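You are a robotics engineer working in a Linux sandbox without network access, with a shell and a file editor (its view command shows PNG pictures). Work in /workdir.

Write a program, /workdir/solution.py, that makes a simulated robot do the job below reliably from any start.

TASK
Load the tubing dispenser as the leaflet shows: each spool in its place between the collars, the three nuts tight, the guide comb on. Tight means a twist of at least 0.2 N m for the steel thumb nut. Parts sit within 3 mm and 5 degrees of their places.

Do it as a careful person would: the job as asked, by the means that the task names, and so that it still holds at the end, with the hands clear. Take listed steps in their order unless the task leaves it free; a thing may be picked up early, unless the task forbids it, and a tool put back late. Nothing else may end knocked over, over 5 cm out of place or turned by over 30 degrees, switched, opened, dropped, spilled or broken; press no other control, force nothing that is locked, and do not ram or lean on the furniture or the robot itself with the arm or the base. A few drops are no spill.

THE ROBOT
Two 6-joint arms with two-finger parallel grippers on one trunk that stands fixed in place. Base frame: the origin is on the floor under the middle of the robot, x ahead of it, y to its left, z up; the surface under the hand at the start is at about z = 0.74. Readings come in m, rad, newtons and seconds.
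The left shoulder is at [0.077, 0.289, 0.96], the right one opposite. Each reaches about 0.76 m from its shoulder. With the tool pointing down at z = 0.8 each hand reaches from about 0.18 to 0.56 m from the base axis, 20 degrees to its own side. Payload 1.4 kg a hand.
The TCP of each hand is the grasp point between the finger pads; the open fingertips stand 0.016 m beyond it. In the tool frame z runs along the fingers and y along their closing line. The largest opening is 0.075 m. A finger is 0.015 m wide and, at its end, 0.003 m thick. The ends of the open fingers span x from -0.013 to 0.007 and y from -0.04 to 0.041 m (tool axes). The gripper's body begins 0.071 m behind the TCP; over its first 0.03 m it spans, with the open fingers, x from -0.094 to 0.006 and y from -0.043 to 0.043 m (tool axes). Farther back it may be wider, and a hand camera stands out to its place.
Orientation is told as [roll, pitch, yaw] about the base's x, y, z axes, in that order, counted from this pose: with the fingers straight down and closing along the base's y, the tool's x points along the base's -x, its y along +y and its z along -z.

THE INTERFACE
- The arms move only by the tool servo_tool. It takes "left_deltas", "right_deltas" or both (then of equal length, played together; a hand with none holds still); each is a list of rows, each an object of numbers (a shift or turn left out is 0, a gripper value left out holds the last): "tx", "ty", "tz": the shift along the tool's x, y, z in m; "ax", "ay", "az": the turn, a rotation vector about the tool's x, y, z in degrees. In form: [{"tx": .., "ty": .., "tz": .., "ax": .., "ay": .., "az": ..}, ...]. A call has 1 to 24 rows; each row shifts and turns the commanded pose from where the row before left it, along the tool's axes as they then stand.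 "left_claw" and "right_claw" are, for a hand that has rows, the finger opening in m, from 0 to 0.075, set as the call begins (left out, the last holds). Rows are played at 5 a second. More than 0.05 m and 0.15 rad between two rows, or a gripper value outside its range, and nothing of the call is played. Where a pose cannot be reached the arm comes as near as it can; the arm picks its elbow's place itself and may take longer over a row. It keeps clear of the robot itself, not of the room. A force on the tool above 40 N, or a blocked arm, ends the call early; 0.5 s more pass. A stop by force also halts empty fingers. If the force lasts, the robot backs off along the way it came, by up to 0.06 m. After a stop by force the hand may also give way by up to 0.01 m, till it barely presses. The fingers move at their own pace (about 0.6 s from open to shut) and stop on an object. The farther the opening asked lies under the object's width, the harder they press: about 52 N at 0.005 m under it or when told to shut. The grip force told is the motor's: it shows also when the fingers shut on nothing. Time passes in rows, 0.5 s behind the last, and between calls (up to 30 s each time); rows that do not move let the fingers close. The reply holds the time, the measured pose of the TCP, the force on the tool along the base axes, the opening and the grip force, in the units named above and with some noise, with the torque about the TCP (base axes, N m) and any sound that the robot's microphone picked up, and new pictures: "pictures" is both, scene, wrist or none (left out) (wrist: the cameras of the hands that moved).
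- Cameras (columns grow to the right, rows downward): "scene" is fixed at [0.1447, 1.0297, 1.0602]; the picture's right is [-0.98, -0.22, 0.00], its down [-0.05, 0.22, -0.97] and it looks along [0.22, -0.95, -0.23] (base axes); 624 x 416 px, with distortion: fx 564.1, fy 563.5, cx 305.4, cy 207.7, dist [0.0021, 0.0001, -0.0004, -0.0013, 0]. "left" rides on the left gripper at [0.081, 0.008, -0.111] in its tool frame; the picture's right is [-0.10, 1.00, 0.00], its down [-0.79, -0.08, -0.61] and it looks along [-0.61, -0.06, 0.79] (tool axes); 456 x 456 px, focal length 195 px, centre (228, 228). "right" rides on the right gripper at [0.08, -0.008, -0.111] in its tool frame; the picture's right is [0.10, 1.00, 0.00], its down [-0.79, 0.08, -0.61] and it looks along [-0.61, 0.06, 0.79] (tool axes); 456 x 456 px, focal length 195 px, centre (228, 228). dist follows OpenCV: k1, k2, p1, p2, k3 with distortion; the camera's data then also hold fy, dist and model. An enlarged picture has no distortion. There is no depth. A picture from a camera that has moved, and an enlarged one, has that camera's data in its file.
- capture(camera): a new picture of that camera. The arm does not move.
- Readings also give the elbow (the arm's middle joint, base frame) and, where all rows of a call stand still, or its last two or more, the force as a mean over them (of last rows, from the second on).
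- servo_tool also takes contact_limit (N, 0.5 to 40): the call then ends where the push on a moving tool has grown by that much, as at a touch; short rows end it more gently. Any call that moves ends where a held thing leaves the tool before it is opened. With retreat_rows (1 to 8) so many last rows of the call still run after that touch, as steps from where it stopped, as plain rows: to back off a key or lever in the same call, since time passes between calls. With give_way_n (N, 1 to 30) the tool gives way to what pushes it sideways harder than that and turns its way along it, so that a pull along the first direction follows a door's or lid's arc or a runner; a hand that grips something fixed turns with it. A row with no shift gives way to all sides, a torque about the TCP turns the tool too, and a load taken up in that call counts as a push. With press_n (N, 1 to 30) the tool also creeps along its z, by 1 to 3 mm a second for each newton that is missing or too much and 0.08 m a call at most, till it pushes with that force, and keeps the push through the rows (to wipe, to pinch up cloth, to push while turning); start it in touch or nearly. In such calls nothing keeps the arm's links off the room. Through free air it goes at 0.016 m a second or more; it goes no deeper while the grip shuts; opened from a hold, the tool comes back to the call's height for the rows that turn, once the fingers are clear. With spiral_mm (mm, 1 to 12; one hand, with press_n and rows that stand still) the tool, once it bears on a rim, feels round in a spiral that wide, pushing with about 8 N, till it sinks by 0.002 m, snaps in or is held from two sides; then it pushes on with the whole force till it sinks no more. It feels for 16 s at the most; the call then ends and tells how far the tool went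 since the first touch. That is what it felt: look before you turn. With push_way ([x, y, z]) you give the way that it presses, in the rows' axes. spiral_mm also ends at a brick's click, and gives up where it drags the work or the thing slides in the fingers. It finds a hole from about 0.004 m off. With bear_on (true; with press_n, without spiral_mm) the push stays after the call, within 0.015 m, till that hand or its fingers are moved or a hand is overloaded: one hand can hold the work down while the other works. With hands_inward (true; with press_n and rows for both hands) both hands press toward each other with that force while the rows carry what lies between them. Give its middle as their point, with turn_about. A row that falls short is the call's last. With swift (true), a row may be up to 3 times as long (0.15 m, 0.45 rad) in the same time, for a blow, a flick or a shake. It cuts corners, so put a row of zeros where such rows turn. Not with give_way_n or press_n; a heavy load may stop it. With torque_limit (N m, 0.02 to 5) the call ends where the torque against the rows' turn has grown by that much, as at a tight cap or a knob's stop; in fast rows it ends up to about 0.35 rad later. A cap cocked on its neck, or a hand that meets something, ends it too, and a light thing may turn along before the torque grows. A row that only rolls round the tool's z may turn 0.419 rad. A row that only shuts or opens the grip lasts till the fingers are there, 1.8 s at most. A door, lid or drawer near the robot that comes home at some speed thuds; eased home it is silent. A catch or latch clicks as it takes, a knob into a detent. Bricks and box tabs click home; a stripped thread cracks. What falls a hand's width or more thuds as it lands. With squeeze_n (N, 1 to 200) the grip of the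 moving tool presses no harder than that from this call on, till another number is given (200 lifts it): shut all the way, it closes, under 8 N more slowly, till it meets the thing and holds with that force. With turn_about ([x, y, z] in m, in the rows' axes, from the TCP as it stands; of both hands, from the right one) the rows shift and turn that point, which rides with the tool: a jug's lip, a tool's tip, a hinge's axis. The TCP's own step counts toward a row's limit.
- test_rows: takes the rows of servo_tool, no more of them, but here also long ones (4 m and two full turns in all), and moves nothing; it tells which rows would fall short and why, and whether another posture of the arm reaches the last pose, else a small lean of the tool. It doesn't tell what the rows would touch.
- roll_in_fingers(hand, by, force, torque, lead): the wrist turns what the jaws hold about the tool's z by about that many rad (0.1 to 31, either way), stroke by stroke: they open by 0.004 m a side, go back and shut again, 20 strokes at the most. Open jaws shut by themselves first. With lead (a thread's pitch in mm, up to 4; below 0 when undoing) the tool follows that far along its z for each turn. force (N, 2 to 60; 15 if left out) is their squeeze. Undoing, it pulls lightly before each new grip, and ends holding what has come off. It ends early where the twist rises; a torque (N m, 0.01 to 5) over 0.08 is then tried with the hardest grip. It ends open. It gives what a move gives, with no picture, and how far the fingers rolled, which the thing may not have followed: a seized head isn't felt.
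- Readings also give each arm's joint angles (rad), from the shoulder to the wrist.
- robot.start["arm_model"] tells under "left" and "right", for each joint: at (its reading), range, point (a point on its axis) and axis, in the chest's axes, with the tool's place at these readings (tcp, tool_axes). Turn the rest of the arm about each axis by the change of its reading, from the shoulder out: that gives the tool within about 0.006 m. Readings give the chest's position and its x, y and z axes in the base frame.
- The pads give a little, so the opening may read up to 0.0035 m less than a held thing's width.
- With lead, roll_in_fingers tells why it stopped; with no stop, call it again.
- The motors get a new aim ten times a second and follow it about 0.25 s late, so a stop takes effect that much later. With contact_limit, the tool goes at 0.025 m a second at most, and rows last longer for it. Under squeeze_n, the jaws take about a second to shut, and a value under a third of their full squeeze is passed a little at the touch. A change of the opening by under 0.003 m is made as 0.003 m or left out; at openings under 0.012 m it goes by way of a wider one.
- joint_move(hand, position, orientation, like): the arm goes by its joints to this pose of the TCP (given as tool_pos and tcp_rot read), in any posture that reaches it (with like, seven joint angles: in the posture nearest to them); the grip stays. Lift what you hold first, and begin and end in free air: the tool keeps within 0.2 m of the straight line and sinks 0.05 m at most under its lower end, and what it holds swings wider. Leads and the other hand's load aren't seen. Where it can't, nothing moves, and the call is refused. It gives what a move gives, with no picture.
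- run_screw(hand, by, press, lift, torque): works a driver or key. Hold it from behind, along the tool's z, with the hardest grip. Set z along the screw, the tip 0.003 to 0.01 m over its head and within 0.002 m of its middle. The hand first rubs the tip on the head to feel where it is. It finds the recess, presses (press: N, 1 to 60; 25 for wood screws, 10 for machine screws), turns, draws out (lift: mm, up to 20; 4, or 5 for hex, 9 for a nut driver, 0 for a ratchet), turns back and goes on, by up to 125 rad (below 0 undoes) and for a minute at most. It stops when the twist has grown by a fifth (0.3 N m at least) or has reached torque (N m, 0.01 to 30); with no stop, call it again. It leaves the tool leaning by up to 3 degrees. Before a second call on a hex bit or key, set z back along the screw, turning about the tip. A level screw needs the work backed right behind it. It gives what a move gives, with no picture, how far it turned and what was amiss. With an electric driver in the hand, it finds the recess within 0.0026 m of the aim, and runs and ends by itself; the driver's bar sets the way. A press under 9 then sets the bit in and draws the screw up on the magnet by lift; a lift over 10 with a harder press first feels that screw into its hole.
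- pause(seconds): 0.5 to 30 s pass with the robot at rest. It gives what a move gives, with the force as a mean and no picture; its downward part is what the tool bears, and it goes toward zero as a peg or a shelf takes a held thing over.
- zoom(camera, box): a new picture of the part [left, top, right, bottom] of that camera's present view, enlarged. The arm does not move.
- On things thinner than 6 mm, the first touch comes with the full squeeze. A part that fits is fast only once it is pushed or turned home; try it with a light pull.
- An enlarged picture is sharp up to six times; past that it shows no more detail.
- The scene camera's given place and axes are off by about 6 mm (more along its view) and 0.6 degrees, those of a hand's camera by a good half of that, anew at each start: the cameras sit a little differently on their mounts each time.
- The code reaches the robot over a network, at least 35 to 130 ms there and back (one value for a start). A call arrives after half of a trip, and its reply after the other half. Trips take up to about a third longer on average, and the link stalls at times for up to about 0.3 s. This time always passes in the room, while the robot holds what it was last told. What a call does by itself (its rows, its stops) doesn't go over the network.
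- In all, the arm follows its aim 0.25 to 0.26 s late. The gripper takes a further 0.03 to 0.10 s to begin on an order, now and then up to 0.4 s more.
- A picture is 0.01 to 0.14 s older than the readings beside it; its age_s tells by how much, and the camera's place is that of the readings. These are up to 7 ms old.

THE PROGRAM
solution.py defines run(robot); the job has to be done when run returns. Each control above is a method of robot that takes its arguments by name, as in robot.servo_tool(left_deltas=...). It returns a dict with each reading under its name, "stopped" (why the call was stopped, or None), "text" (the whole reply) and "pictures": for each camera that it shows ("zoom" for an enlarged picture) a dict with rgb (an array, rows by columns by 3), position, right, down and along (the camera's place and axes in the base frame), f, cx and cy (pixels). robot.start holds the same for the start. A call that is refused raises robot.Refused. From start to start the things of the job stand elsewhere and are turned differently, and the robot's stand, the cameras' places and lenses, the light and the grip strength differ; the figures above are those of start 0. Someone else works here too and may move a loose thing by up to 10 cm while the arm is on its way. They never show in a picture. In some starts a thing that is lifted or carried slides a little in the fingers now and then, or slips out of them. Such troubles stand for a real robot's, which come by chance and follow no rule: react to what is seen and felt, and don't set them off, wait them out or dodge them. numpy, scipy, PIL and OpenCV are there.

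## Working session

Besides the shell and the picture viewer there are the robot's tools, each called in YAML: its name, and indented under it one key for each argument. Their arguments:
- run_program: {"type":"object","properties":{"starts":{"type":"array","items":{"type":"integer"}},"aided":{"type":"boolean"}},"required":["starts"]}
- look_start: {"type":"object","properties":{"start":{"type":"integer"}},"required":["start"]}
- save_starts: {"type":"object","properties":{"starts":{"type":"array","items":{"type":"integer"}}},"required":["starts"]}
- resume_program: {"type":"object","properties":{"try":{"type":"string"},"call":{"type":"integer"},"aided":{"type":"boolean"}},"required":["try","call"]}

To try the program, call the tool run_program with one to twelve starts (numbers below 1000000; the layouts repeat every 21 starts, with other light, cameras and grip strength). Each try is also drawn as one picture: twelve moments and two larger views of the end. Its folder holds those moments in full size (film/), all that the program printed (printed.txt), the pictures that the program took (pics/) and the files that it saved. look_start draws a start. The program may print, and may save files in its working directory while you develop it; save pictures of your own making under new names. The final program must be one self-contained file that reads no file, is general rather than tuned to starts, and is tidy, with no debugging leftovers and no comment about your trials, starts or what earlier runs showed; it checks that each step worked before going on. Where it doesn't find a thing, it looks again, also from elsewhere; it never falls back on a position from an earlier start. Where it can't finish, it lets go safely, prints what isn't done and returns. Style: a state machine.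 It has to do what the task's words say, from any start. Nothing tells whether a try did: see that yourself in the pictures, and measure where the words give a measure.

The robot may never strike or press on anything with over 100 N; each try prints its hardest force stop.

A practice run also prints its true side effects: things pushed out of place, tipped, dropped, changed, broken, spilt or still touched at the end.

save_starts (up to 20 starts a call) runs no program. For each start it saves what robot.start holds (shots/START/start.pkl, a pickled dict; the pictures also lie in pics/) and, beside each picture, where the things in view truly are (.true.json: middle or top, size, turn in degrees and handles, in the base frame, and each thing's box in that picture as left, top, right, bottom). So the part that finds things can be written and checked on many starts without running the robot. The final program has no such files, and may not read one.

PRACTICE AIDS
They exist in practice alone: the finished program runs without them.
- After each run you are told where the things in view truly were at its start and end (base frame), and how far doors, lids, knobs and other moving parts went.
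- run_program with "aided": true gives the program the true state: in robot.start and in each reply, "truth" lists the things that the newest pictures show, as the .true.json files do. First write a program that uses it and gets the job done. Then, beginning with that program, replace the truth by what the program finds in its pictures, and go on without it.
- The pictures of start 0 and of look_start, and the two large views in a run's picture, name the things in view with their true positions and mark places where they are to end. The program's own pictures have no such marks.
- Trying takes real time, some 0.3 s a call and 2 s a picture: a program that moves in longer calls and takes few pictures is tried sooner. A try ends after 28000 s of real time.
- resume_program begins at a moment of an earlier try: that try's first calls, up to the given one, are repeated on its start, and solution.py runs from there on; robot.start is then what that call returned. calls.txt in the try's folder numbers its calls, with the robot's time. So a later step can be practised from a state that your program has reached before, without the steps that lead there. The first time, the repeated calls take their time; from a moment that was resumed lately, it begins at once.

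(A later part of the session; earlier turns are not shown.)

```bash
cd /workdir; cat runs/003_start0/printed.txt | sed 's/ 0.075 None//' | head -115
```

```text
start 0.0 [0.3058, -0.1359, 0.9672] [0.016, -0.016, 0.003] [-0.3, -0.1, 0.0] [0.01, 0.0, 0.02] [0.513, 0.215, 0.0, 1.635, 1.271, 1.566, 0.508]
zero 0.8 [0.306, -0.1359, 0.9672] [0.016, -0.016, 0.003] [-0.2, -0.6, 0.3] [-0.01, 0.01, -0.01] [0.511, 0.215, 0.0, 1.635, 1.271, 1.566, 0.508]
zero 1.7 [0.306, -0.1359, 0.9672] [0.016, -0.016, 0.003] [-0.9, 0.8, -0.3] [0.0, 0.03, 0.0] [0.511, 0.215, 0.0, 1.635, 1.271, 1.566, 0.508]
zero 2.5 [0.306, -0.1359, 0.9672] [0.016, -0.016, 0.003] [0.0, -0.5, -0.7] [-0.01, 0.0, 0.03] [0.511, 0.215, 0.0, 1.635, 1.271, 1.566, 0.508]
clock: 2.5
left_tool_pos: [0.321, 0.101, 0.9674]
left_tcp_rot: [0.002, -0.016, -0.003]
left_force: [0.7, -0.3, -0.7]
left_mean force: [-0.02, 0.04, 0.15]
left_moment: [-0.02, -0.02, 0.03]
left_opening: 0.075
left_grip_force: 0.1
left_joint angles: [0.583, 0.344, 0.0, 1.466, 1.318, 1.581, 0.579]
left_elbow: [0.1509, 0.2401, 1.2078]
right_tool_pos: [0.306, -0.1359, 0.9672]
right_tcp_rot: [0.016, -0.016, 0.003]
right_force: [0.0, -0.5, -0.7]
right_mean force: [0.37, -0.33, -0.39]
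right_moment: [-0.01, 0.0, 0.03]
right_opening: 0.075
right_grip_force: 0.0
right_joint angles: [0.511, 0.215, 0.0, 1.635, 1.271, 1.566, 0.508]
right_elbow: [0.1269, -0.263, 1.2179]
right joints allow a turn about the tool's z of: [1.571, -2.618]
chest position: [0.0001, 0.0001, 0.9599]
chest axes: [[1.0, 0.0, 0.0], [0.0, 1.0, 0.0], [0.0, 0.0, 1.0]]
tx1 3.4 [0.3059, -0.1357, 0.9673] [0.016, -0.016, 0.003] [0.5, 0.1, 0.9] [-0.01, 0.0, -0.01] [0.513, 0.215, 0.0, 1.635, 1.271, 1.566, 0.508]
tx1 4.2 [0.305, -0.1356, 0.9669] [0.014, -0.014, 0.005] [2.3, 0.9, 0.9] [-0.02, -0.01, -0.03] [0.515, 0.215, 0.0, 1.637, 1.271, 1.566, 0.51]
tx1 5.0 [0.3049, -0.1357, 0.9668] [0.014, -0.012, 0.005] [1.9, 1.1, 0.2] [-0.03, 0.06, 0.04] [0.515, 0.215, 0.0, 1.637, 1.271, 1.566, 0.508]
tx1 5.9 [0.3035, -0.1364, 0.9657] [0.01, -0.007, 0.005] [1.8, 0.6, 0.4] [0.0, 0.0, 0.01] [0.515, 0.215, 0.0, 1.644, 1.272, 1.566, 0.51]
tx1 6.7 [0.3034, -0.1362, 0.9656] [0.01, -0.009, 0.005] [2.0, 0.1, 0.3] [0.02, 0.01, 0.01] [0.515, 0.215, 0.0, 1.644, 1.272, 1.566, 0.51]
tx1 7.6 [0.3024, -0.1366, 0.9657] [0.01, -0.007, 0.007] [2.3, 1.0, 0.8] [-0.02, 0.04, 0.01] [0.517, 0.209, 0.0, 1.648, 1.272, 1.566, 0.51]
tx1 8.4 [0.3002, -0.1374, 0.9649] [0.009, -0.003, 0.007] [2.7, 0.3, 1.2] [0.01, 0.02, 0.0] [0.517, 0.206, 0.0, 1.658, 1.271, 1.566, 0.51]
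tx1 9.3 [0.2998, -0.1368, 0.9647] [0.009, -0.003, 0.007] [1.7, 0.6, 1.0] [-0.05, 0.01, 0.05] [0.52, 0.206, 0.0, 1.658, 1.272, 1.566, 0.513]
tx-1 10.1 [0.2998, -0.137, 0.9646] [0.009, -0.002, 0.007] [1.9, 1.2, 0.7] [-0.01, -0.01, 0.0] [0.52, 0.206, 0.0, 1.658, 1.272, 1.566, 0.511]
tx-1 11.0 [0.3, -0.1378, 0.9646] [0.007, -0.002, 0.005] [-1.4, 0.0, -1.9] [-0.01, -0.01, 0.01] [0.517, 0.206, 0.0, 1.658, 1.272, 1.566, 0.511]
tx-1 11.8 [0.2998, -0.1373, 0.9646] [0.007, -0.002, 0.007] [0.3, -0.2, -0.3] [0.02, 0.02, 0.05] [0.518, 0.206, 0.0, 1.658, 1.272, 1.566, 0.511]
tx-1 12.6 [0.3001, -0.1374, 0.9645] [0.009, -0.002, 0.007] [0.3, 0.3, -0.5] [0.0, 0.0, -0.02] [0.518, 0.206, 0.0, 1.658, 1.271, 1.566, 0.511]
tx-1 13.5 [0.3001, -0.1374, 0.9646] [0.009, -0.002, 0.007] [-0.3, 0.4, -0.4] [-0.01, 0.0, 0.01] [0.518, 0.206, 0.0, 1.658, 1.271, 1.566, 0.511]
tx-1 14.3 [0.3004, -0.1378, 0.9648] [0.008, -0.001, 0.005] [-1.4, -0.4, -1.2] [-0.02, -0.01, 0.0] [0.517, 0.206, 0.0, 1.656, 1.272, 1.566, 0.511]
tx-1 15.2 [0.3017, -0.1373, 0.9656] [0.01, -0.007, 0.005] [-1.3, -0.8, -1.6] [-0.01, -0.01, 0.0] [0.515, 0.206, 0.0, 1.653, 1.271, 1.566, 0.511]
tx-1 16.0 [0.302, -0.1376, 0.9657] [0.01, -0.007, 0.004] [-1.1, -1.0, -1.1] [0.01, 0.02, -0.03] [0.515, 0.206, 0.0, 1.651, 1.271, 1.566, 0.51]
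ty1 16.9 [0.3022, -0.1361, 0.9668] [0.012, -0.011, 0.007] [-3.6, -1.9, -1.1] [-0.01, -0.05, 0.04] [0.518, 0.208, 0.0, 1.646, 1.272, 1.566, 0.511]
ty1 17.7 [0.3039, -0.1353, 0.9672] [0.014, -0.014, 0.007] [-2.4, -1.7, -1.1] [-0.01, 0.0, 0.0] [0.518, 0.211, 0.0, 1.641, 1.271, 1.566, 0.511]
ty1 18.5 [0.3037, -0.1349, 0.9673] [0.014, -0.014, 0.007] [-2.4, -1.7, -0.1] [-0.01, -0.02, 0.03] [0.518, 0.211, 0.0, 1.641, 1.271, 1.566, 0.511]
ty1 19.4 [0.3036, -0.1345, 0.967] [0.014, -0.014, 0.007] [-1.4, -1.0, -0.8] [-0.02, -0.01, 0.05] [0.52, 0.211, 0.0, 1.641, 1.271, 1.566, 0.513]
ty1 20.2 [0.3042, -0.1337, 0.9674] [0.016, -0.016, 0.007] [-2.4, -2.6, -0.5] [-0.03, -0.02, 0.04] [0.522, 0.213, 0.0, 1.637, 1.271, 1.566, 0.515]
ty1 21.1 [0.3038, -0.133, 0.9673] [0.016, -0.016, 0.007] [-1.8, -1.4, -0.7] [0.0, -0.02, 0.03] [0.524, 0.213, 0.0, 1.637, 1.271, 1.566, 0.517]
ty1 22.0 [0.3051, -0.1318, 0.9676] [0.015, -0.017, 0.007] [-1.3, -2.0, -1.1] [-0.02, -0.03, 0.03] [0.525, 0.218, 0.0, 1.63, 1.271, 1.566, 0.518]
ty1 22.8 [0.3058, -0.1306, 0.9683] [0.019, -0.021, 0.007] [-3.7, -2.0, -1.6] [-0.05, 0.01, 0.0] [0.527, 0.218, 0.0, 1.625, 1.271, 1.566, 0.52]
ty-1 23.7 [0.306, -0.1304, 0.9684] [0.019, -0.023, 0.007] [1.7, 0.8, -0.3] [-0.04, 0.03, 0.0] [0.527, 0.218, 0.0, 1.625, 1.269, 1.566, 0.52]
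ty-1 24.5 [0.3056, -0.1304, 0.9684] [0.019, -0.021, 0.007] [-0.6, -0.8, -0.5] [-0.02, 0.01, -0.04] [0.527, 0.218, 0.0, 1.625, 1.271, 1.566, 0.52]
ty-1 25.4 [0.306, -0.1311, 0.9684] [0.019, -0.021, 0.005] [-0.2, -0.3, -0.1] [0.01, 0.02, 0.0] [0.525, 0.218, 0.0, 1.625, 1.271, 1.566, 0.52]
ty-1 26.2 [0.306, -0.1311, 0.9684] [0.019, -0.021, 0.005] [-0.7, -0.2, -0.4] [-0.03, -0.04, 0.0] [0.525, 0.218, 0.0, 1.625, 1.271, 1.566, 0.52]
ty-1 27.1 [0.3063, -0.1317, 0.9685] [0.018, -0.019, 0.004] [0.1, 0.7, 0.0] [0.0, 0.0, -0.02] [0.524, 0.218, 0.0, 1.625, 1.271, 1.566, 0.52]
ty-1 27.9 [0.3065, -0.1318, 0.9686] [0.019, -0.021, 0.003] [0.9, 0.4, -0.3] [-0.02, 0.01, -0.01] [0.522, 0.218, 0.0, 1.625, 1.271, 1.566, 0.52]
ty-1 28.7 [0.3065, -0.1326, 0.9677] [0.017, -0.019, 0.002] [1.0, 0.3, 0.9] [0.0, 0.0, -0.03] [0.52, 0.218, 0.0, 1.628, 1.271, 1.566, 0.518]
ty-1 29.6 [0.3067, -0.1335, 0.9676] [0.017, -0.018, 0.002] [0.7, 0.8, 1.2] [0.04, 0.03, 0.01] [0.517, 0.218, 0.0, 1.628, 1.271, 1.566, 0.517]
tz1 30.4 [0.3062, -0.1337, 0.9672] [0.016, -0.018, 0.002] [0.6, 1.4, 0.0] [0.0, 0.0, -0.05] [0.518, 0.218, 0.0, 1.63, 1.271, 1.566, 0.517]
tz1 31.3 [0.3051, -0.1344, 0.9662] [0.014, -0.012, 0.002] [2.4, 1.9, 1.7] [-0.01, 0.0, -0.02] [0.517, 0.218, 0.0, 1.637, 1.269, 1.566, 0.517]
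tz1 32.1 [0.3049, -0.1347, 0.9659] [0.012, -0.011, 0.0] [0.3, 1.6, 0.2] [0.01, 0.03, -0.02] [0.517, 0.218, 0.0, 1.639, 1.269, 1.566, 0.517]
tz1 32.9 [0.3041, -0.1357, 0.9642] [0.01, -0.007, 0.0] [-0.3, 0.6, -0.6] [-0.02, 0.02, -0.05] [0.515, 0.218, 0.0, 1.644, 1.269, 1.566, 0.515]
tz1 33.8 [0.3043, -0.1354, 0.9641] [0.01, -0.009, 0.0] [0.7, 0.8, -0.4] [-0.01, 0.05, -0.06] [0.517, 0.218, 0.0, 1.644, 1.267, 1.566, 0.515]
tz1 34.6 [0.3047, -0.1351, 0.9626] [0.012, -0.011, 0.0] [0.7, 0.9, 0.5] [-0.03, 0.02, -0.01] [0.517, 0.218, 0.0, 1.651, 1.258, 1.566, 0.515]
tz1 35.5 [0.3048, -0.1357, 0.962] [0.012, -0.011, 0.002] [1.4, 0.6, 1.5] [-0.01, 0.06, 0.03] [0.515, 0.218, 0.0, 1.653, 1.257, 1.566, 0.513]
tz1 36.3 [0.305, -0.1357, 0.9618] [0.012, -0.011, 0.0] [0.5, -0.1, 0.8] [-0.01, 0.02, -0.01] [0.515, 0.218, 0.0, 1.653, 1.255, 1.566, 0.513]
tz-1 37.2 [0.3049, -0.1357, 0.9618] [0.012, -0.011, 0.0] [1.0, 1.1, 0.9] [-0.06, 0.03, -0.02] [0.515, 0.218, 0.0, 1.655, 1.255, 1.566, 0.513]
tz-1 38.0 [0.3048, -0.1358, 0.9619] [0.012, -0.011, 0.0] [0.5, 0.7, 0.2] [0.0, 0.04, -0.03] [0.515, 0.218, 0.0, 1.655, 1.255, 1.566, 0.513]
tz-1 38.8 [0.3048, -0.1359, 0.9619] [0.012, -0.009, 0.0] [0.3, 0.8, 0.2] [0.0, 0.0, -0.03] [0.515, 0.218, 0.0, 1.655, 1.257, 1.566, 0.513]
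tz-1 39.7 [0.3046, -0.1359, 0.962] [0.012, -0.009, 0.002] [-0.5, 0.6, 0.6] [-0.01, 0.01, -0.06] [0.515, 0.218, 0.0, 1.653, 1.257, 1.566, 0.513]
tz-1 40.5 [0.3043, -0.1361, 0.9622] [0.01, -0.007, 0.002] [-0.7, -0.3, -1.4] [0.01, -0.04, 0.0] [0.515, 0.218, 0.0, 1.653, 1.258, 1.566, 0.513]
tz-1 41.4 [0.3043, -0.1362, 0.9625] [0.01, -0.007, 0.0] [-2.3, -1.8, -2.1] [0.02, -0.04, -0.07] [0.515, 0.218, 0.0, 1.651, 1.26, 1.566, 0.513]
tz-1 42.2 [0.3045, -0.1359, 0.9625] [0.012, -0.009, 0.002] [-0.9, -0.8, -0.6] [0.03, -0.01, -0.02] [0.515, 0.218, 0.0, 1.651, 1.258, 1.566, 0.513]
tz-1 43.0 [0.3062, -0.1352, 0.9648] [0.014, -0.014, 0.0] [-1.8, -0.1, -0.8] [0.04, -0.04, -0.01] [0.515, 0.218, 0.0, 1.641, 1.264, 1.566, 0.513]
big tx1 44.3 [0.2766, -0.1362, 0.9652] [0.009, -0.003, 0.007] [3.6, 0.7, 1.5] [-0.05, 0.06, 0.0] [0.559, 0.131, 0.0, 1.744, 1.26, 1.566, 0.552]
  pause 45.4 [0.2763, -0.1365, 0.9655] [0.009, -0.002, 0.007] [2.4, 1.9, 0.6] [-0.01, 0.04, 0.02] [0.559, 0.131, 0.0, 1.744, 1.262, 1.566, 0.552]
  pause 48.0 [0.2762, -0.1365, 0.9655] [0.009, -0.002, 0.007] [1.7, 1.1, -0.1] [0.01, 0.04, 0.02] [0.559, 0.129, 0.0, 1.744, 1.262, 1.566, 0.552]
big tx-1 49.3 [0.3052, -0.1339, 0.9684] [0.021, -0.024, 0.002] [-2.1, -0.3, -0.7] [0.04, -0.04, -0.03] [0.518, 0.206, 0.0, 1.641, 1.264, 1.566, 0.517]
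  pause 50.4 [0.3053, -0.1337, 0.9684] [0.021, -0.026, 0.002] [-1.4, -1.8, -1.4] [0.01, -0.02, -0.02] [0.518, 0.206, 0.0, 1.641, 1.264, 1.566, 0.517]
  pause 53.0 [0.3055, -0.1338, 0.9685] [0.021, -0.026, 0.0] [-1.7, -0.2, -1.3] [-0.02, -0.02, -0.02] [0.518, 0.206, 0.0, 1.639, 1.264, 1.566, 0.517]
big ty1 54.3 [0.307, -0.1066, 0.9689] [0.023, -0.025, 0.007] [-2.2, -1.1, -1.1] [0.04, -0.02, 0.02] [0.585, 0.265, 0.0, 1.562, 1.279, 1.564, 0.578]
  pause 55.5 [0.307, -0.1065, 0.969] [0.025, -0.025, 0.007] [-1.1, -0.7, -0.3] [0.05, -0.05, 0.03] [0.585, 0.265, 0.0, 1.562, 1.279, 1.564, 0.578]
  pause 58.1 [0.3071, -0.1064, 0.9691] [0.025, -0.025, 0.007] [-1.8, -2.0, -0.1] [0.01, -0.03, 0.01] [0.585, 0.265, 0.0, 1.562, 1.279, 1.564, 0.578]
big ty-1 59.4 [0.3063, -0.1334, 0.9672] [0.012, -0.009, 0.0] [2.0, 0.6, 0.2] [-0.04, 0.03, -0.02] [0.518, 0.227, 0.0, 1.621, 1.281, 1.566, 0.518]
  pause 60.5 [0.3061, -0.1335, 0.9671] [0.01, -0.007, 0.0] [1.3, 1.6, 0.6] [0.01, 0.03, 0.05] [0.518, 0.227, 0.0, 1.621, 1.281, 1.566, 0.518]
  pause 63.1 [0.306, -0.1337, 0.9671] [0.01, -0.007, 0.0] [1.4, 1.3, 0.8] [0.01, 0.01, -0.03] [0.518, 0.227, 0.0, 1.621, 1.281, 1.566, 0.518]
big tz1 64.4 [0.3057, -0.1353, 0.9391] [0.014, -0.012, 0.0] [2.0, 1.1, 0.6] [0.0, 0.03, -0.03] [0.515, 0.229, 0.0, 1.731, 1.164, 1.566, 0.513]
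  pause 65.5 [0.3056, -0.1354, 0.9391] [0.014, -0.012, 0.0] [0.0, 0.8, 0.4] [-0.06, 0.03, -0.03] [0.515, 0.229, 0.0, 1.731, 1.166, 1.566, 0.513]
  pause 68.1 [0.3055, -0.1355, 0.939] [0.012, -0.012, 0.0] [0.5, 0.8, 0.6] [0.01, 0.03, 0.0] [0.513, 0.229, 0.0, 1.731, 1.166, 1.566, 0.513]
big tz-1 69.4 [0.3065, -0.1359, 0.9604] [0.01, -0.005, 0.0] [-0.4, 0.2, -1.4] [0.02, -0.04, -0.03] [0.511, 0.227, 0.0, 1.649, 1.257, 1.566, 0.511]
  pause 70.5 [0.3067, -0.1359, 0.9604] [0.01, -0.007, 0.0] [-0.7, 0.0, -1.2] [0.01, -0.03, -0.04] [0.511, 0.227, 0.0, 1.649, 1.255, 1.566, 0.511]
  pause 73.2 [0.3069, -0.1359, 0.9606] [0.01, -0.007, 0.0] [-0.2, -0.4, -1.2] [0.0, -0.03, 0.04] [0.511, 0.227, 0.0, 1.648, 1.255, 1.566, 0.511]
ax1 74.0 [0.3068, -0.1357, 0.9625] [0.005, -0.01, 0.001] [-0.7, 0.2, -0.4] [0.03, -0.05, -0.03] [0.515, 0.227, 0.0, 1.639, 1.264, 1.571, 0.511]
ax1 74.8 [0.3066, -0.1354, 0.9648] [0.005, -0.01, 0.003] [-0.2, -1.2, -1.0] [0.08, -0.05, 0.0] [0.515, 0.227, 0.0, 1.63, 1.272, 1.571, 0.511]
ax1 75.7 [0.3073, -0.1359, 0.966] [-0.002, -0.014, 0.005] [1.5, 0.9, 0.0] [0.01, -0.02, 0.0] [0.518, 0.227, 0.0, 1.625, 1.278, 1.58, 0.513]
ax1 76.5 [0.3068, -0.1366, 0.9659] [-0.009, -0.016, 0.007] [-0.2, -0.6, -0.3] [0.03, -0.02, 0.03] [0.522, 0.227, 0.0, 1.625, 1.281, 1.587, 0.513]
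ax1 77.4 [0.3066, -0.1361, 0.9657] [-0.016, -0.019, 0.01] [-1.3, -1.0, -1.0] [0.02, -0.01, 0.02] [0.527, 0.229, 0.0, 1.625, 1.281, 1.593, 0.517]
ax-1 78.2 [0.3069, -0.1362, 0.9663] [-0.013, -0.019, 0.007] [0.2, 0.8, 0.2] [-0.02, -0.03, 0.02] [0.525, 0.227, 0.0, 1.623, 1.281, 1.592, 0.517]
ax-1 79.0 [0.3067, -0.1362, 0.9663] [-0.014, -0.017, 0.009] [-0.9, -0.7, 0.7] [0.0, 0.01, 0.02] [0.525, 0.227, 0.0, 1.623, 1.283, 1.592, 0.517]
ax-1 79.9 [0.3073, -0.1366, 0.9664] [-0.011, -0.017, 0.007] [1.0, -0.7, -0.8] [0.0, 0.02, -0.03] [0.522, 0.227, 0.0, 1.623, 1.281, 1.588, 0.513]
ax-1 80.7 [0.307, -0.1356, 0.9665] [-0.002, -0.016, 0.005] [0.7, 1.4, 0.7] [-0.06, 0.04, 0.0] [0.518, 0.227, 0.0, 1.623, 1.279, 1.58, 0.513]
ax-1 81.6 [0.3069, -0.1357, 0.9665] [-0.002, -0.014, 0.005] [0.7, 1.4, -0.4] [-0.04, 0.04, -0.03] [0.518, 0.227, 0.0, 1.623, 1.279, 1.58, 0.513]
ay1 82.4 [0.3069, -0.1358, 0.9666] [0.005, -0.011, 0.003] [0.8, 1.0, 1.1] [-0.03, 0.0, 0.01] [0.515, 0.227, 0.0, 1.623, 1.279, 1.573, 0.511]
ay1 83.3 [0.3065, -0.1359, 0.9665] [0.003, -0.009, 0.003] [-0.5, -0.1, 0.4] [-0.01, -0.01, 0.0] [0.515, 0.227, 0.0, 1.623, 1.281, 1.571, 0.511]
ay1 84.1 [0.3061, -0.1364, 0.9668] [0.014, 0.002, 0.0] [-1.2, 0.0, -1.2] [-0.02, -0.07, -0.02] [0.508, 0.227, 0.0, 1.625, 1.285, 1.559, 0.508]
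ay1 84.9 [0.3061, -0.1356, 0.9676] [0.016, 0.005, 0.005] [-2.2, 0.0, -0.9] [-0.01, -0.05, -0.03] [0.508, 0.232, 0.0, 1.616, 1.292, 1.555, 0.503]
ay1 85.8 [0.3057, -0.1358, 0.967] [0.016, 0.014, 0.005] [-1.5, 0.0, -1.1] [-0.03, -0.02, -0.03] [0.506, 0.237, 0.0, 1.613, 1.295, 1.55, 0.501]
ay-1 86.6 [0.3059, -0.1356, 0.9678] [0.015, 0.012, 0.005] [-1.6, -0.6, -1.5] [0.01, -0.03, 0.01] [0.506, 0.237, 0.0, 1.611, 1.297, 1.552, 0.503]
ay-1 87.5 [0.3062, -0.1353, 0.9679] [0.015, 0.01, 0.005] [0.0, 1.1, 0.7] [-0.01, 0.0, 0.02] [0.508, 0.237, 0.0, 1.609, 1.297, 1.552, 0.503]
ay-1 88.3 [0.3064, -0.1354, 0.9676] [0.015, 0.009, 0.005] [0.7, 0.6, 0.3] [0.01, 0.02, 0.01] [0.508, 0.236, 0.0, 1.611, 1.293, 1.553, 0.503]
ay-1 89.1 [0.3056, -0.1359, 0.9657] [0.015, 0.007, 0.005] [1.7, 1.3, 0.5] [-0.04, 0.02, 0.01] [0.508, 0.232, 0.0, 1.623, 1.286, 1.553, 0.503]
ay-1 90.0 [0.3054, -0.1361, 0.9651] [0.011, 0.0, 0.007] [2.2, 1.0, 1.8] [-0.02, 0.05, 0.0] [0.511, 0.227, 0.0, 1.63, 1.279, 1.562, 0.504]
az1 90.8 [0.3053, -0.1362, 0.9652] [0.011, 0.002, 0.003] [2.0, 0.9, 0.7] [0.0, 0.03, 0.0] [0.511, 0.229, 0.0, 1.63, 1.279, 1.56, 0.506]
az1 91.7 [0.3055, -0.1365, 0.9651] [0.01, 0.002, -0.004] [0.8, 0.4, 0.6] [-0.01, 0.05, 0.01] [0.508, 0.229, 0.0, 1.63, 1.281, 1.56, 0.513]
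az1 92.5 [0.3055, -0.136, 0.9651] [0.011, 0.002, -0.014] [1.4, 0.5, 0.2] [0.01, 0.03, 0.01] [0.51, 0.227, 0.0, 1.63, 1.279, 1.56, 0.522]
```

```bash
cd /workdir; mkdir -p dev; cat > dev/base0.py <<'EOF'
import numpy as np, time, pickle
from scipy.spatial.transform import Rotation as Rot
R0 = np.diag([-1., 1., -1.])
def pose(r, h):
    return np.array(r[h+'_tool_pos']), Rot.from_euler('xyz', r[h+'_tcp_rot']).as_matrix() @ R0
def ori(yaw=0, pitch=0, roll=0):
    return Rot.from_euler('xyz', [roll, pitch, yaw], degrees=True).as_matrix() @ R0
def show(tag, r, h):
    print(tag, r['clock'], r[h+'_tool_pos'], r[h+'_tcp_rot'], r[h+'_force'], r[h+'_moment'], r[h+'_joint angles'], r[h+'_opening'], r['stopped'])
class Arm:
    def __init__(s, robot, h):
        s.robot, s.h, s.r = robot, h, robot.start
        s.cmd = pose(s.r, h)
    def goto(s, p, R, step=0.03, **kw):
        p0, Ra = s.cmd
        p = np.array(p, float)
        rv = Rot.from_matrix(Ra.T @ R).as_rotvec()
        n = int(max(1, np.ceil(np.linalg.norm(p-p0)/step), np.ceil(np.linalg.norm(rv)/0.12)))
        rows = []
        for i in range(n):
            Ri = Ra @ Rot.from_rotvec(rv*i/n).as_matrix()
            d = Ri.T @ (p-p0)/n
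            a = np.degrees(rv/n)
            rows.append(dict(tx=d[0], ty=d[1], tz=d[2], ax=a[0], ay=a[1], az=a[2]))
        rows = [{k: float(v) for k, v in r.items()} for r in rows] + [{}]
        for i in range(0, len(rows), 24):
            s.r = s.robot.servo_tool(**{s.h+'_deltas': rows[i:i+24]}, **kw)
        s.cmd = (p, R)
        show('goto %s' % np.round(p, 4), s.r, s.h)
        return s.r
EOF
cat dev/base0.py > solution.py; cat >> solution.py <<'EOF'
def run(robot):
    L, Rr = Arm(robot,'left'), Arm(robot,'right')
    Rr.goto([0.30,-0.30,0.97], ori())
    # look down on the base with the left camera
    L.goto([0.33,0.08,0.97], ori(0,25))
    robot.capture(camera='left')
    robot.zoom(camera='left', box=[76,30,380,334])
    L.goto([0.26,0.10,0.88], ori(0,25))
    robot.capture(camera='left')
    robot.zoom(camera='left', box=[76,30,380,334])
    L.goto([0.33,0.08,0.97], ori(0,25))
    L.goto([0.40,0.35,0.95], ori(0,0))
    robot.capture(camera='left')
    L.goto([0.42,0.35,0.95], ori(0,-30))
    robot.capture(camera='left')
    Rr.goto([0.45,-0.22,0.84], ori(0,20))
    robot.capture(camera='right')
    robot.zoom(camera='right', box=[128,100,328,300])
    for b in ([270,165,330,205],[270,200,330,280],[240,230,420,300],[380,230,420,300],[330,230,390,300]):
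        robot.zoom(camera='scene', box=b)
EOF
```

```text
(no output)
```

run_program:
  starts: [0]

```text
start 0: the program ran to its end; ended at 15 s after 20 calls; force stops 0; side effects: none; picture: runs/004_start0/film.png
truly, at the start (base frame, m): brass foot collar middle [0.287, -0.171, 0.75], turned -86.0 degrees; brass foot collar middle [0.291, -0.232, 0.75], turned -86.0 degrees; brass foot collar middle [0.295, -0.294, 0.75], turned -86.0 degrees; black tubing spool middle [0.357, 0.417, 0.762], turned -23.0 degrees; red tubing spool middle [0.265, 0.333, 0.762], turned 177.0 degrees; blue tubing spool middle [0.445, 0.413, 0.762], turned 17.0 degrees; black spacer middle [0.349, -0.166, 0.753], turned -86.0 degrees; black spacer middle [0.353, -0.228, 0.753], turned -86.0 degrees; black spacer middle [0.357, -0.29, 0.753], turned -86.0 degrees; yellow tubing spool middle [0.441, 0.325, 0.762], turned -103.0 degrees; green tubing spool middle [0.269, 0.421, 0.762], turned -63.0 degrees; orange tubing spool middle [0.353, 0.329, 0.762], turned -143.0 degrees; white brake collar middle [0.41, -0.162, 0.75], turned -86.0 degrees; white brake collar middle [0.415, -0.224, 0.75], turned -86.0 degrees; white brake collar middle [0.419, -0.286, 0.75], turned -86.0 degrees; top bar middle [0.276, 0.112, 0.746], turned 95.0 degrees
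truly, at the end (base frame, m): brass foot collar middle [0.287, -0.171, 0.75], turned -86.0 degrees; brass foot collar middle [0.291, -0.232, 0.75], turned -86.0 degrees; brass foot collar middle [0.295, -0.294, 0.75], turned -86.0 degrees; black tubing spool middle [0.357, 0.417, 0.762], turned -23.0 degrees; red tubing spool middle [0.265, 0.333, 0.762], turned 177.0 degrees; blue tubing spool middle [0.445, 0.413, 0.762], turned 17.0 degrees; black spacer middle [0.349, -0.166, 0.753], turned -86.0 degrees; black spacer middle [0.353, -0.228, 0.753], turned -86.0 degrees; black spacer middle [0.357, -0.29, 0.753], turned -86.0 degrees; yellow tubing spool middle [0.441, 0.325, 0.762], turned -103.0 degrees; green tubing spool middle [0.269, 0.421, 0.762], turned -63.0 degrees; orange tubing spool middle [0.353, 0.329, 0.762], turned -143.0 degrees; white brake collar middle [0.41, -0.162, 0.75], turned -86.0 degrees; white brake collar middle [0.415, -0.224, 0.75], turned -86.0 degrees; white brake collar middle [0.419, -0.286, 0.75], turned -86.0 degrees; top bar middle [0.276, 0.112, 0.746], turned 95.0 degrees
goto [ 0.3  -0.3   0.97] 2.0 [0.3027, -0.2979, 0.9703] [-0.002, 0.002, -0.003] [2.9, 0.8, 1.1] [-0.02, 0.02, -0.05] [0.007, 0.058, 0.0, 1.805, 1.281, 1.573, 0.01] 0.075 None
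goto [0.33 0.08 0.97] 3.3 [0.3233, 0.0922, 0.9689] [0.003, 0.178, 0.002] [-2.4, 1.1, -0.9] [0.02, -0.07, 0.05] [0.555, 0.536, 0.0, 1.232, 1.527, 1.482, 0.55] 0.075 None
goto [0.26 0.1  0.88] 5.2 [0.2795, 0.1153, 0.8598] [0.017, 0.201, -0.002] [1.1, -1.3, -0.2] [0.06, 0.0, -0.03] [0.565, 0.459, 0.0, 1.803, 1.059, 1.48, 0.553] 0.075 None
goto [0.33 0.08 0.97] 7.1 [0.326, 0.0924, 0.9664] [0.004, 0.178, 0.0] [-3.0, 1.0, -2.1] [0.0, -0.05, 0.04] [0.552, 0.546, 0.0, 1.225, 1.524, 1.48, 0.545] 0.075 None
goto [0.4  0.35 0.95] 9.9 [0.3964, 0.3653, 0.9622] [0.003, -0.229, 0.009] [1.7, 0.8, 1.5] [0.02, 0.05, 0.02] [-0.187, 0.227, 0.0, 1.628, 1.061, 1.534, -0.173] 0.075 None
goto [0.42 0.35 0.95] 11.9 [0.4161, 0.3627, 0.9672] [0.005, -0.751, -0.009] [2.4, 0.6, 1.5] [0.02, 0.04, -0.03] [-0.222, -0.136, 0.0, 2.138, 0.401, 1.421, -0.169] 0.075 None
goto [ 0.45 -0.22  0.84] 14.3 [0.4508, -0.2282, 0.8463] [0.004, 0.237, 0.006] [-7.2, -1.0, -0.4] [0.04, -0.26, 0.03] [0.15, 1.019, 0.0, 0.908, 1.45, 1.534, 0.141] 0.075 None
```

```bash
cd /workdir; ls runs/004_start0/pics/*.png; cat > dev/mont.py <<'EOF'
import sys
from PIL import Image, ImageDraw
out=sys.argv[1]; cols=int(sys.argv[2]); fs=sys.argv[3:]
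ims=[Image.open(f).convert('RGB') for f in fs]
w=max(i.width for i in ims); h=max(i.height for i in ims)
rows=(len(ims)+cols-1)//cols
W=Image.new('RGB',(w*cols,h*rows))
for k,i in enumerate(ims):
    ImageDraw.Draw(i).text((2,2),fs[k].split('/')[-1],fill=(255,0,255))
    W.paste(i,((k%cols)*w,(k//cols)*h))
W.save(out)
EOF
python3 dev/mont.py tmp/m.png 3 $(ls runs/004_start0/pics/*.png | grep -v 000_ | head -8); python3 dev/mont.py tmp/m2.png 3 $(ls runs/004_start0/pics/*.png | grep -v 000_ | tail -5)
```

```text
runs/004_start0/pics/000_left.png
runs/004_start0/pics/000_right.png
runs/004_start0/pics/000_scene.png
runs/004_start0/pics/003_left.png
runs/004_start0/pics/004_zoom.png
runs/004_start0/pics/007_left.png
runs/004_start0/pics/008_zoom.png
runs/004_start0/pics/011_left.png
runs/004_start0/pics/014_left.png
runs/004_start0/pics/016_right.png
runs/004_start0/pics/017_zoom.png
runs/004_start0/pics/018_zoom.png
runs/004_start0/pics/019_zoom.png
runs/004_start0/pics/020_zoom.png
runs/004_start0/pics/021_zoom.png
runs/004_start0/pics/022_zoom.png
```

View /workdir/tmp/m.png

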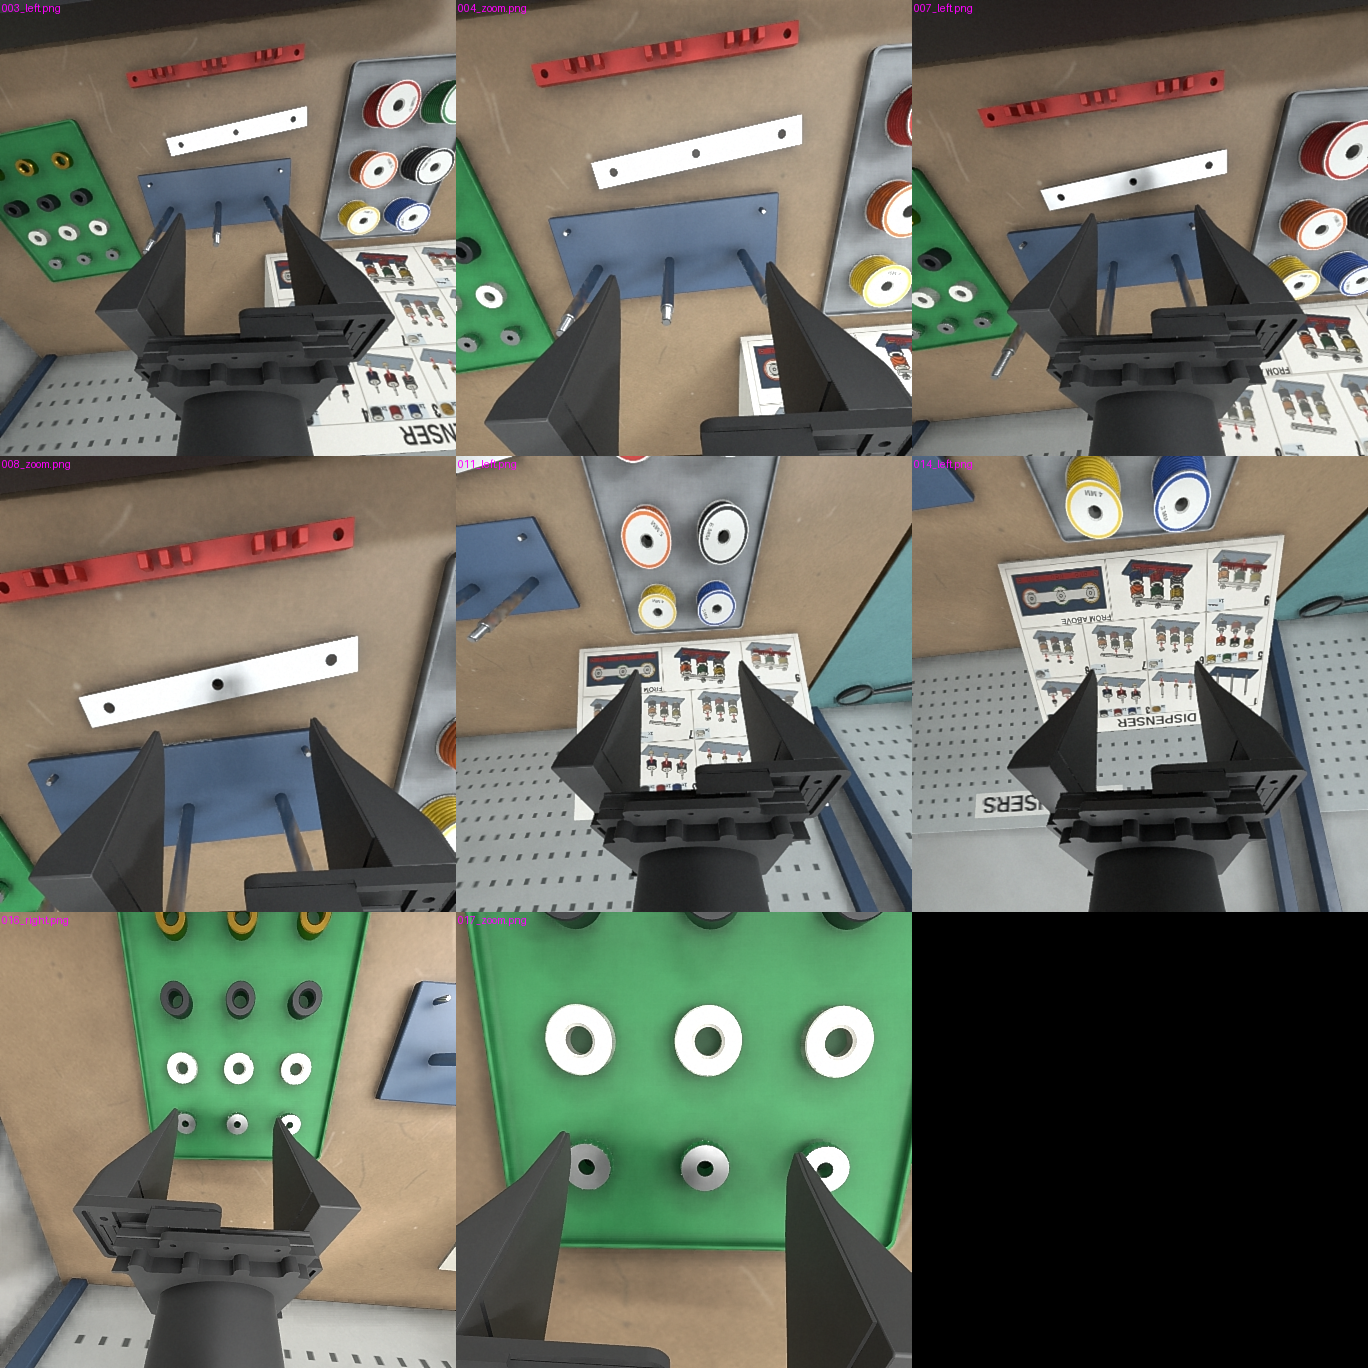

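View /workdir/tmp/m2.png

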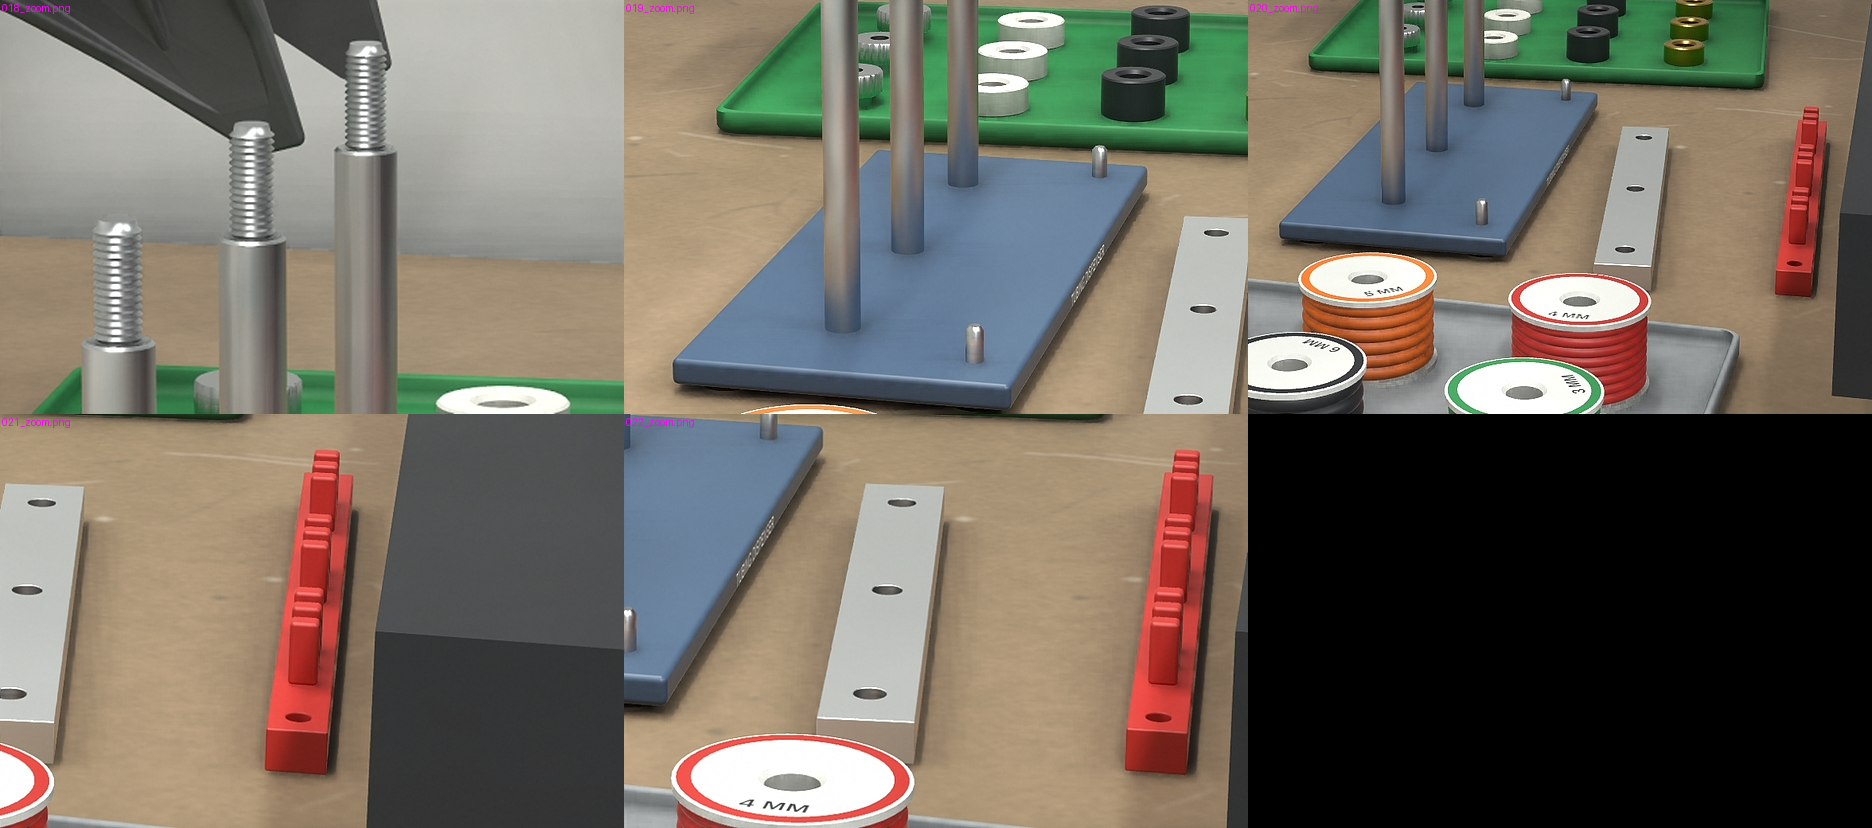

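```bash
cd /workdir; cat > dev/lay.py <<'EOF'
import pickle, numpy as np, cv2, json
def load(s): return pickle.load(open(f'/workdir/shots/{s}/start.pkl','rb'))
def truth(s):
    T={}
    for c in ['scene','left','right']:
        for t in json.load(open(f'/workdir/shots/{s}/pics/000_{c}.true.json'))['things']:
            T[(t['name'],tuple(t['centre']))]=t
    return list(T.values())
def ortho(pic,z,x0=0.1,x1=0.85,y0=-0.55,y1=0.65,res=0.002):
    xs=np.arange(x1,x0,-res); ys=np.arange(y1,y0,-res)
    X,Y=np.meshgrid(xs,ys,indexing='ij')
    P=np.stack([X,Y,np.full_like(X,z)],-1)-pic['position']
    d=P@pic['along']
    u=pic['cx']+pic['f']*(P@pic['right'])/d; v=pic['cy']+pic['f']*(P@pic['down'])/d
    u[d<0.01]=-10
    return cv2.remap(pic['rgb'],u.astype(np.float32),v.astype(np.float32),cv2.INTER_LINEAR),X,Y
if __name__=='__main__':
    from PIL import Image
    W=Image.new('RGB',(600*3,375*4))
    W2=Image.new('RGB',(600*3,375*4))
    out={}
    for s in range(20):
        d=load(s)
        im,X,Y=ortho(d['pictures']['scene'],0.752)
        hsv=cv2.cvtColor(im,cv2.COLOR_RGB2HSV)
        m=((hsv[...,0]>95)&(hsv[...,0]<120)&(hsv[...,1]>70)&(np.abs(Y-0.05)<0.3)).astype(np.uint8)
        m=cv2.morphologyEx(m,cv2.MORPH_CLOSE,np.ones((11,11),np.uint8))
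        n,l,st,c=cv2.connectedComponentsWithStats(m)
        k=1+np.argmax(st[1:,4])
        pts=np.stack([X[l==k],Y[l==k]],1).astype(np.float32)
        (cx,cy),(a,b),ang=cv2.minAreaRect(pts)
        if a>b: ang+=90; a,b=b,a
        ang=(ang+90)%180-90
        m=((im[...,0].astype(int)>2*im[...,1].astype(int))&(im[...,0]>60)&(np.abs(Y-0.0)<0.25)).astype(np.uint8)
        n,l,st,c=cv2.connectedComponentsWithStats(m)
        k=1+np.argmax(st[1:,4])
        print(s,'base %.3f %.3f  %.3f x %.3f  yaw %.1f'%(cx,cy,a,b,ang),' comb %.3f %.3f'%(X[l==k].mean(),Y[l==k].mean()))
        out[s]=(cx,cy,ang,X[l==k].mean(),Y[l==k].mean())
        (W if s<10 else W2).paste(Image.fromarray(im),((s%10%3)*600,(s%10//3)*375))
    W.save('tmp/o1.png'); W2.save('tmp/o2.png')
    pickle.dump(out,open('tmp/bases.pkl','wb'))
EOF
python3 dev/lay.py
```

```text
0 base 0.372 0.082  0.104 x 0.256  yaw 0.0  comb 0.190 0.103
1 base 0.442 0.072  0.112 x 0.268  yaw 0.0  comb 0.236 0.062
2 base 0.534 0.054  0.108 x 0.260  yaw 0.0  comb 0.429 0.077
3 base 0.414 0.196  0.106 x 0.246  yaw -1.0  comb 0.222 0.124
4 base 0.422 0.026  0.112 x 0.264  yaw 0.0  comb 0.283 0.008
5 base 0.522 0.049  0.100 x 0.250  yaw 0.0  comb 0.342 0.014
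6 base 0.470 0.137  0.113 x 0.259  yaw -0.7  comb 0.281 0.117
7 base 0.393 -0.104  0.096 x 0.102  yaw -90.0  comb 0.215 0.005
8 base 0.472 0.028  0.108 x 0.268  yaw 0.0  comb 0.368 0.089
9 base 0.517 0.108  0.110 x 0.260  yaw 0.0  comb 0.330 0.061
10 base 0.427 0.046  0.102 x 0.248  yaw 0.0  comb 0.253 0.128
11 base 0.516 0.044  0.108 x 0.256  yaw 0.0  comb 0.319 0.084
12 base 0.482 0.071  0.111 x 0.271  yaw 0.7  comb 0.286 0.072
13 base 0.482 0.079  0.108 x 0.258  yaw 0.0  comb 0.297 0.082
14 base 0.528 0.084  0.112 x 0.256  yaw 0.0  comb 0.356 0.083
15 base 0.384 0.149  0.104 x 0.250  yaw 0.0  comb 0.201 0.053
16 base 0.578 -0.012  0.108 x 0.280  yaw 0.0  comb 0.419 0.008
17 base 0.485 0.015  0.107 x 0.262  yaw 0.9  comb 0.298 0.054
18 base 0.530 0.026  0.108 x 0.272  yaw 0.0  comb 0.356 0.059
19 base 0.477 0.187  0.106 x 0.254  yaw 0.0  comb 0.294 0.122
```

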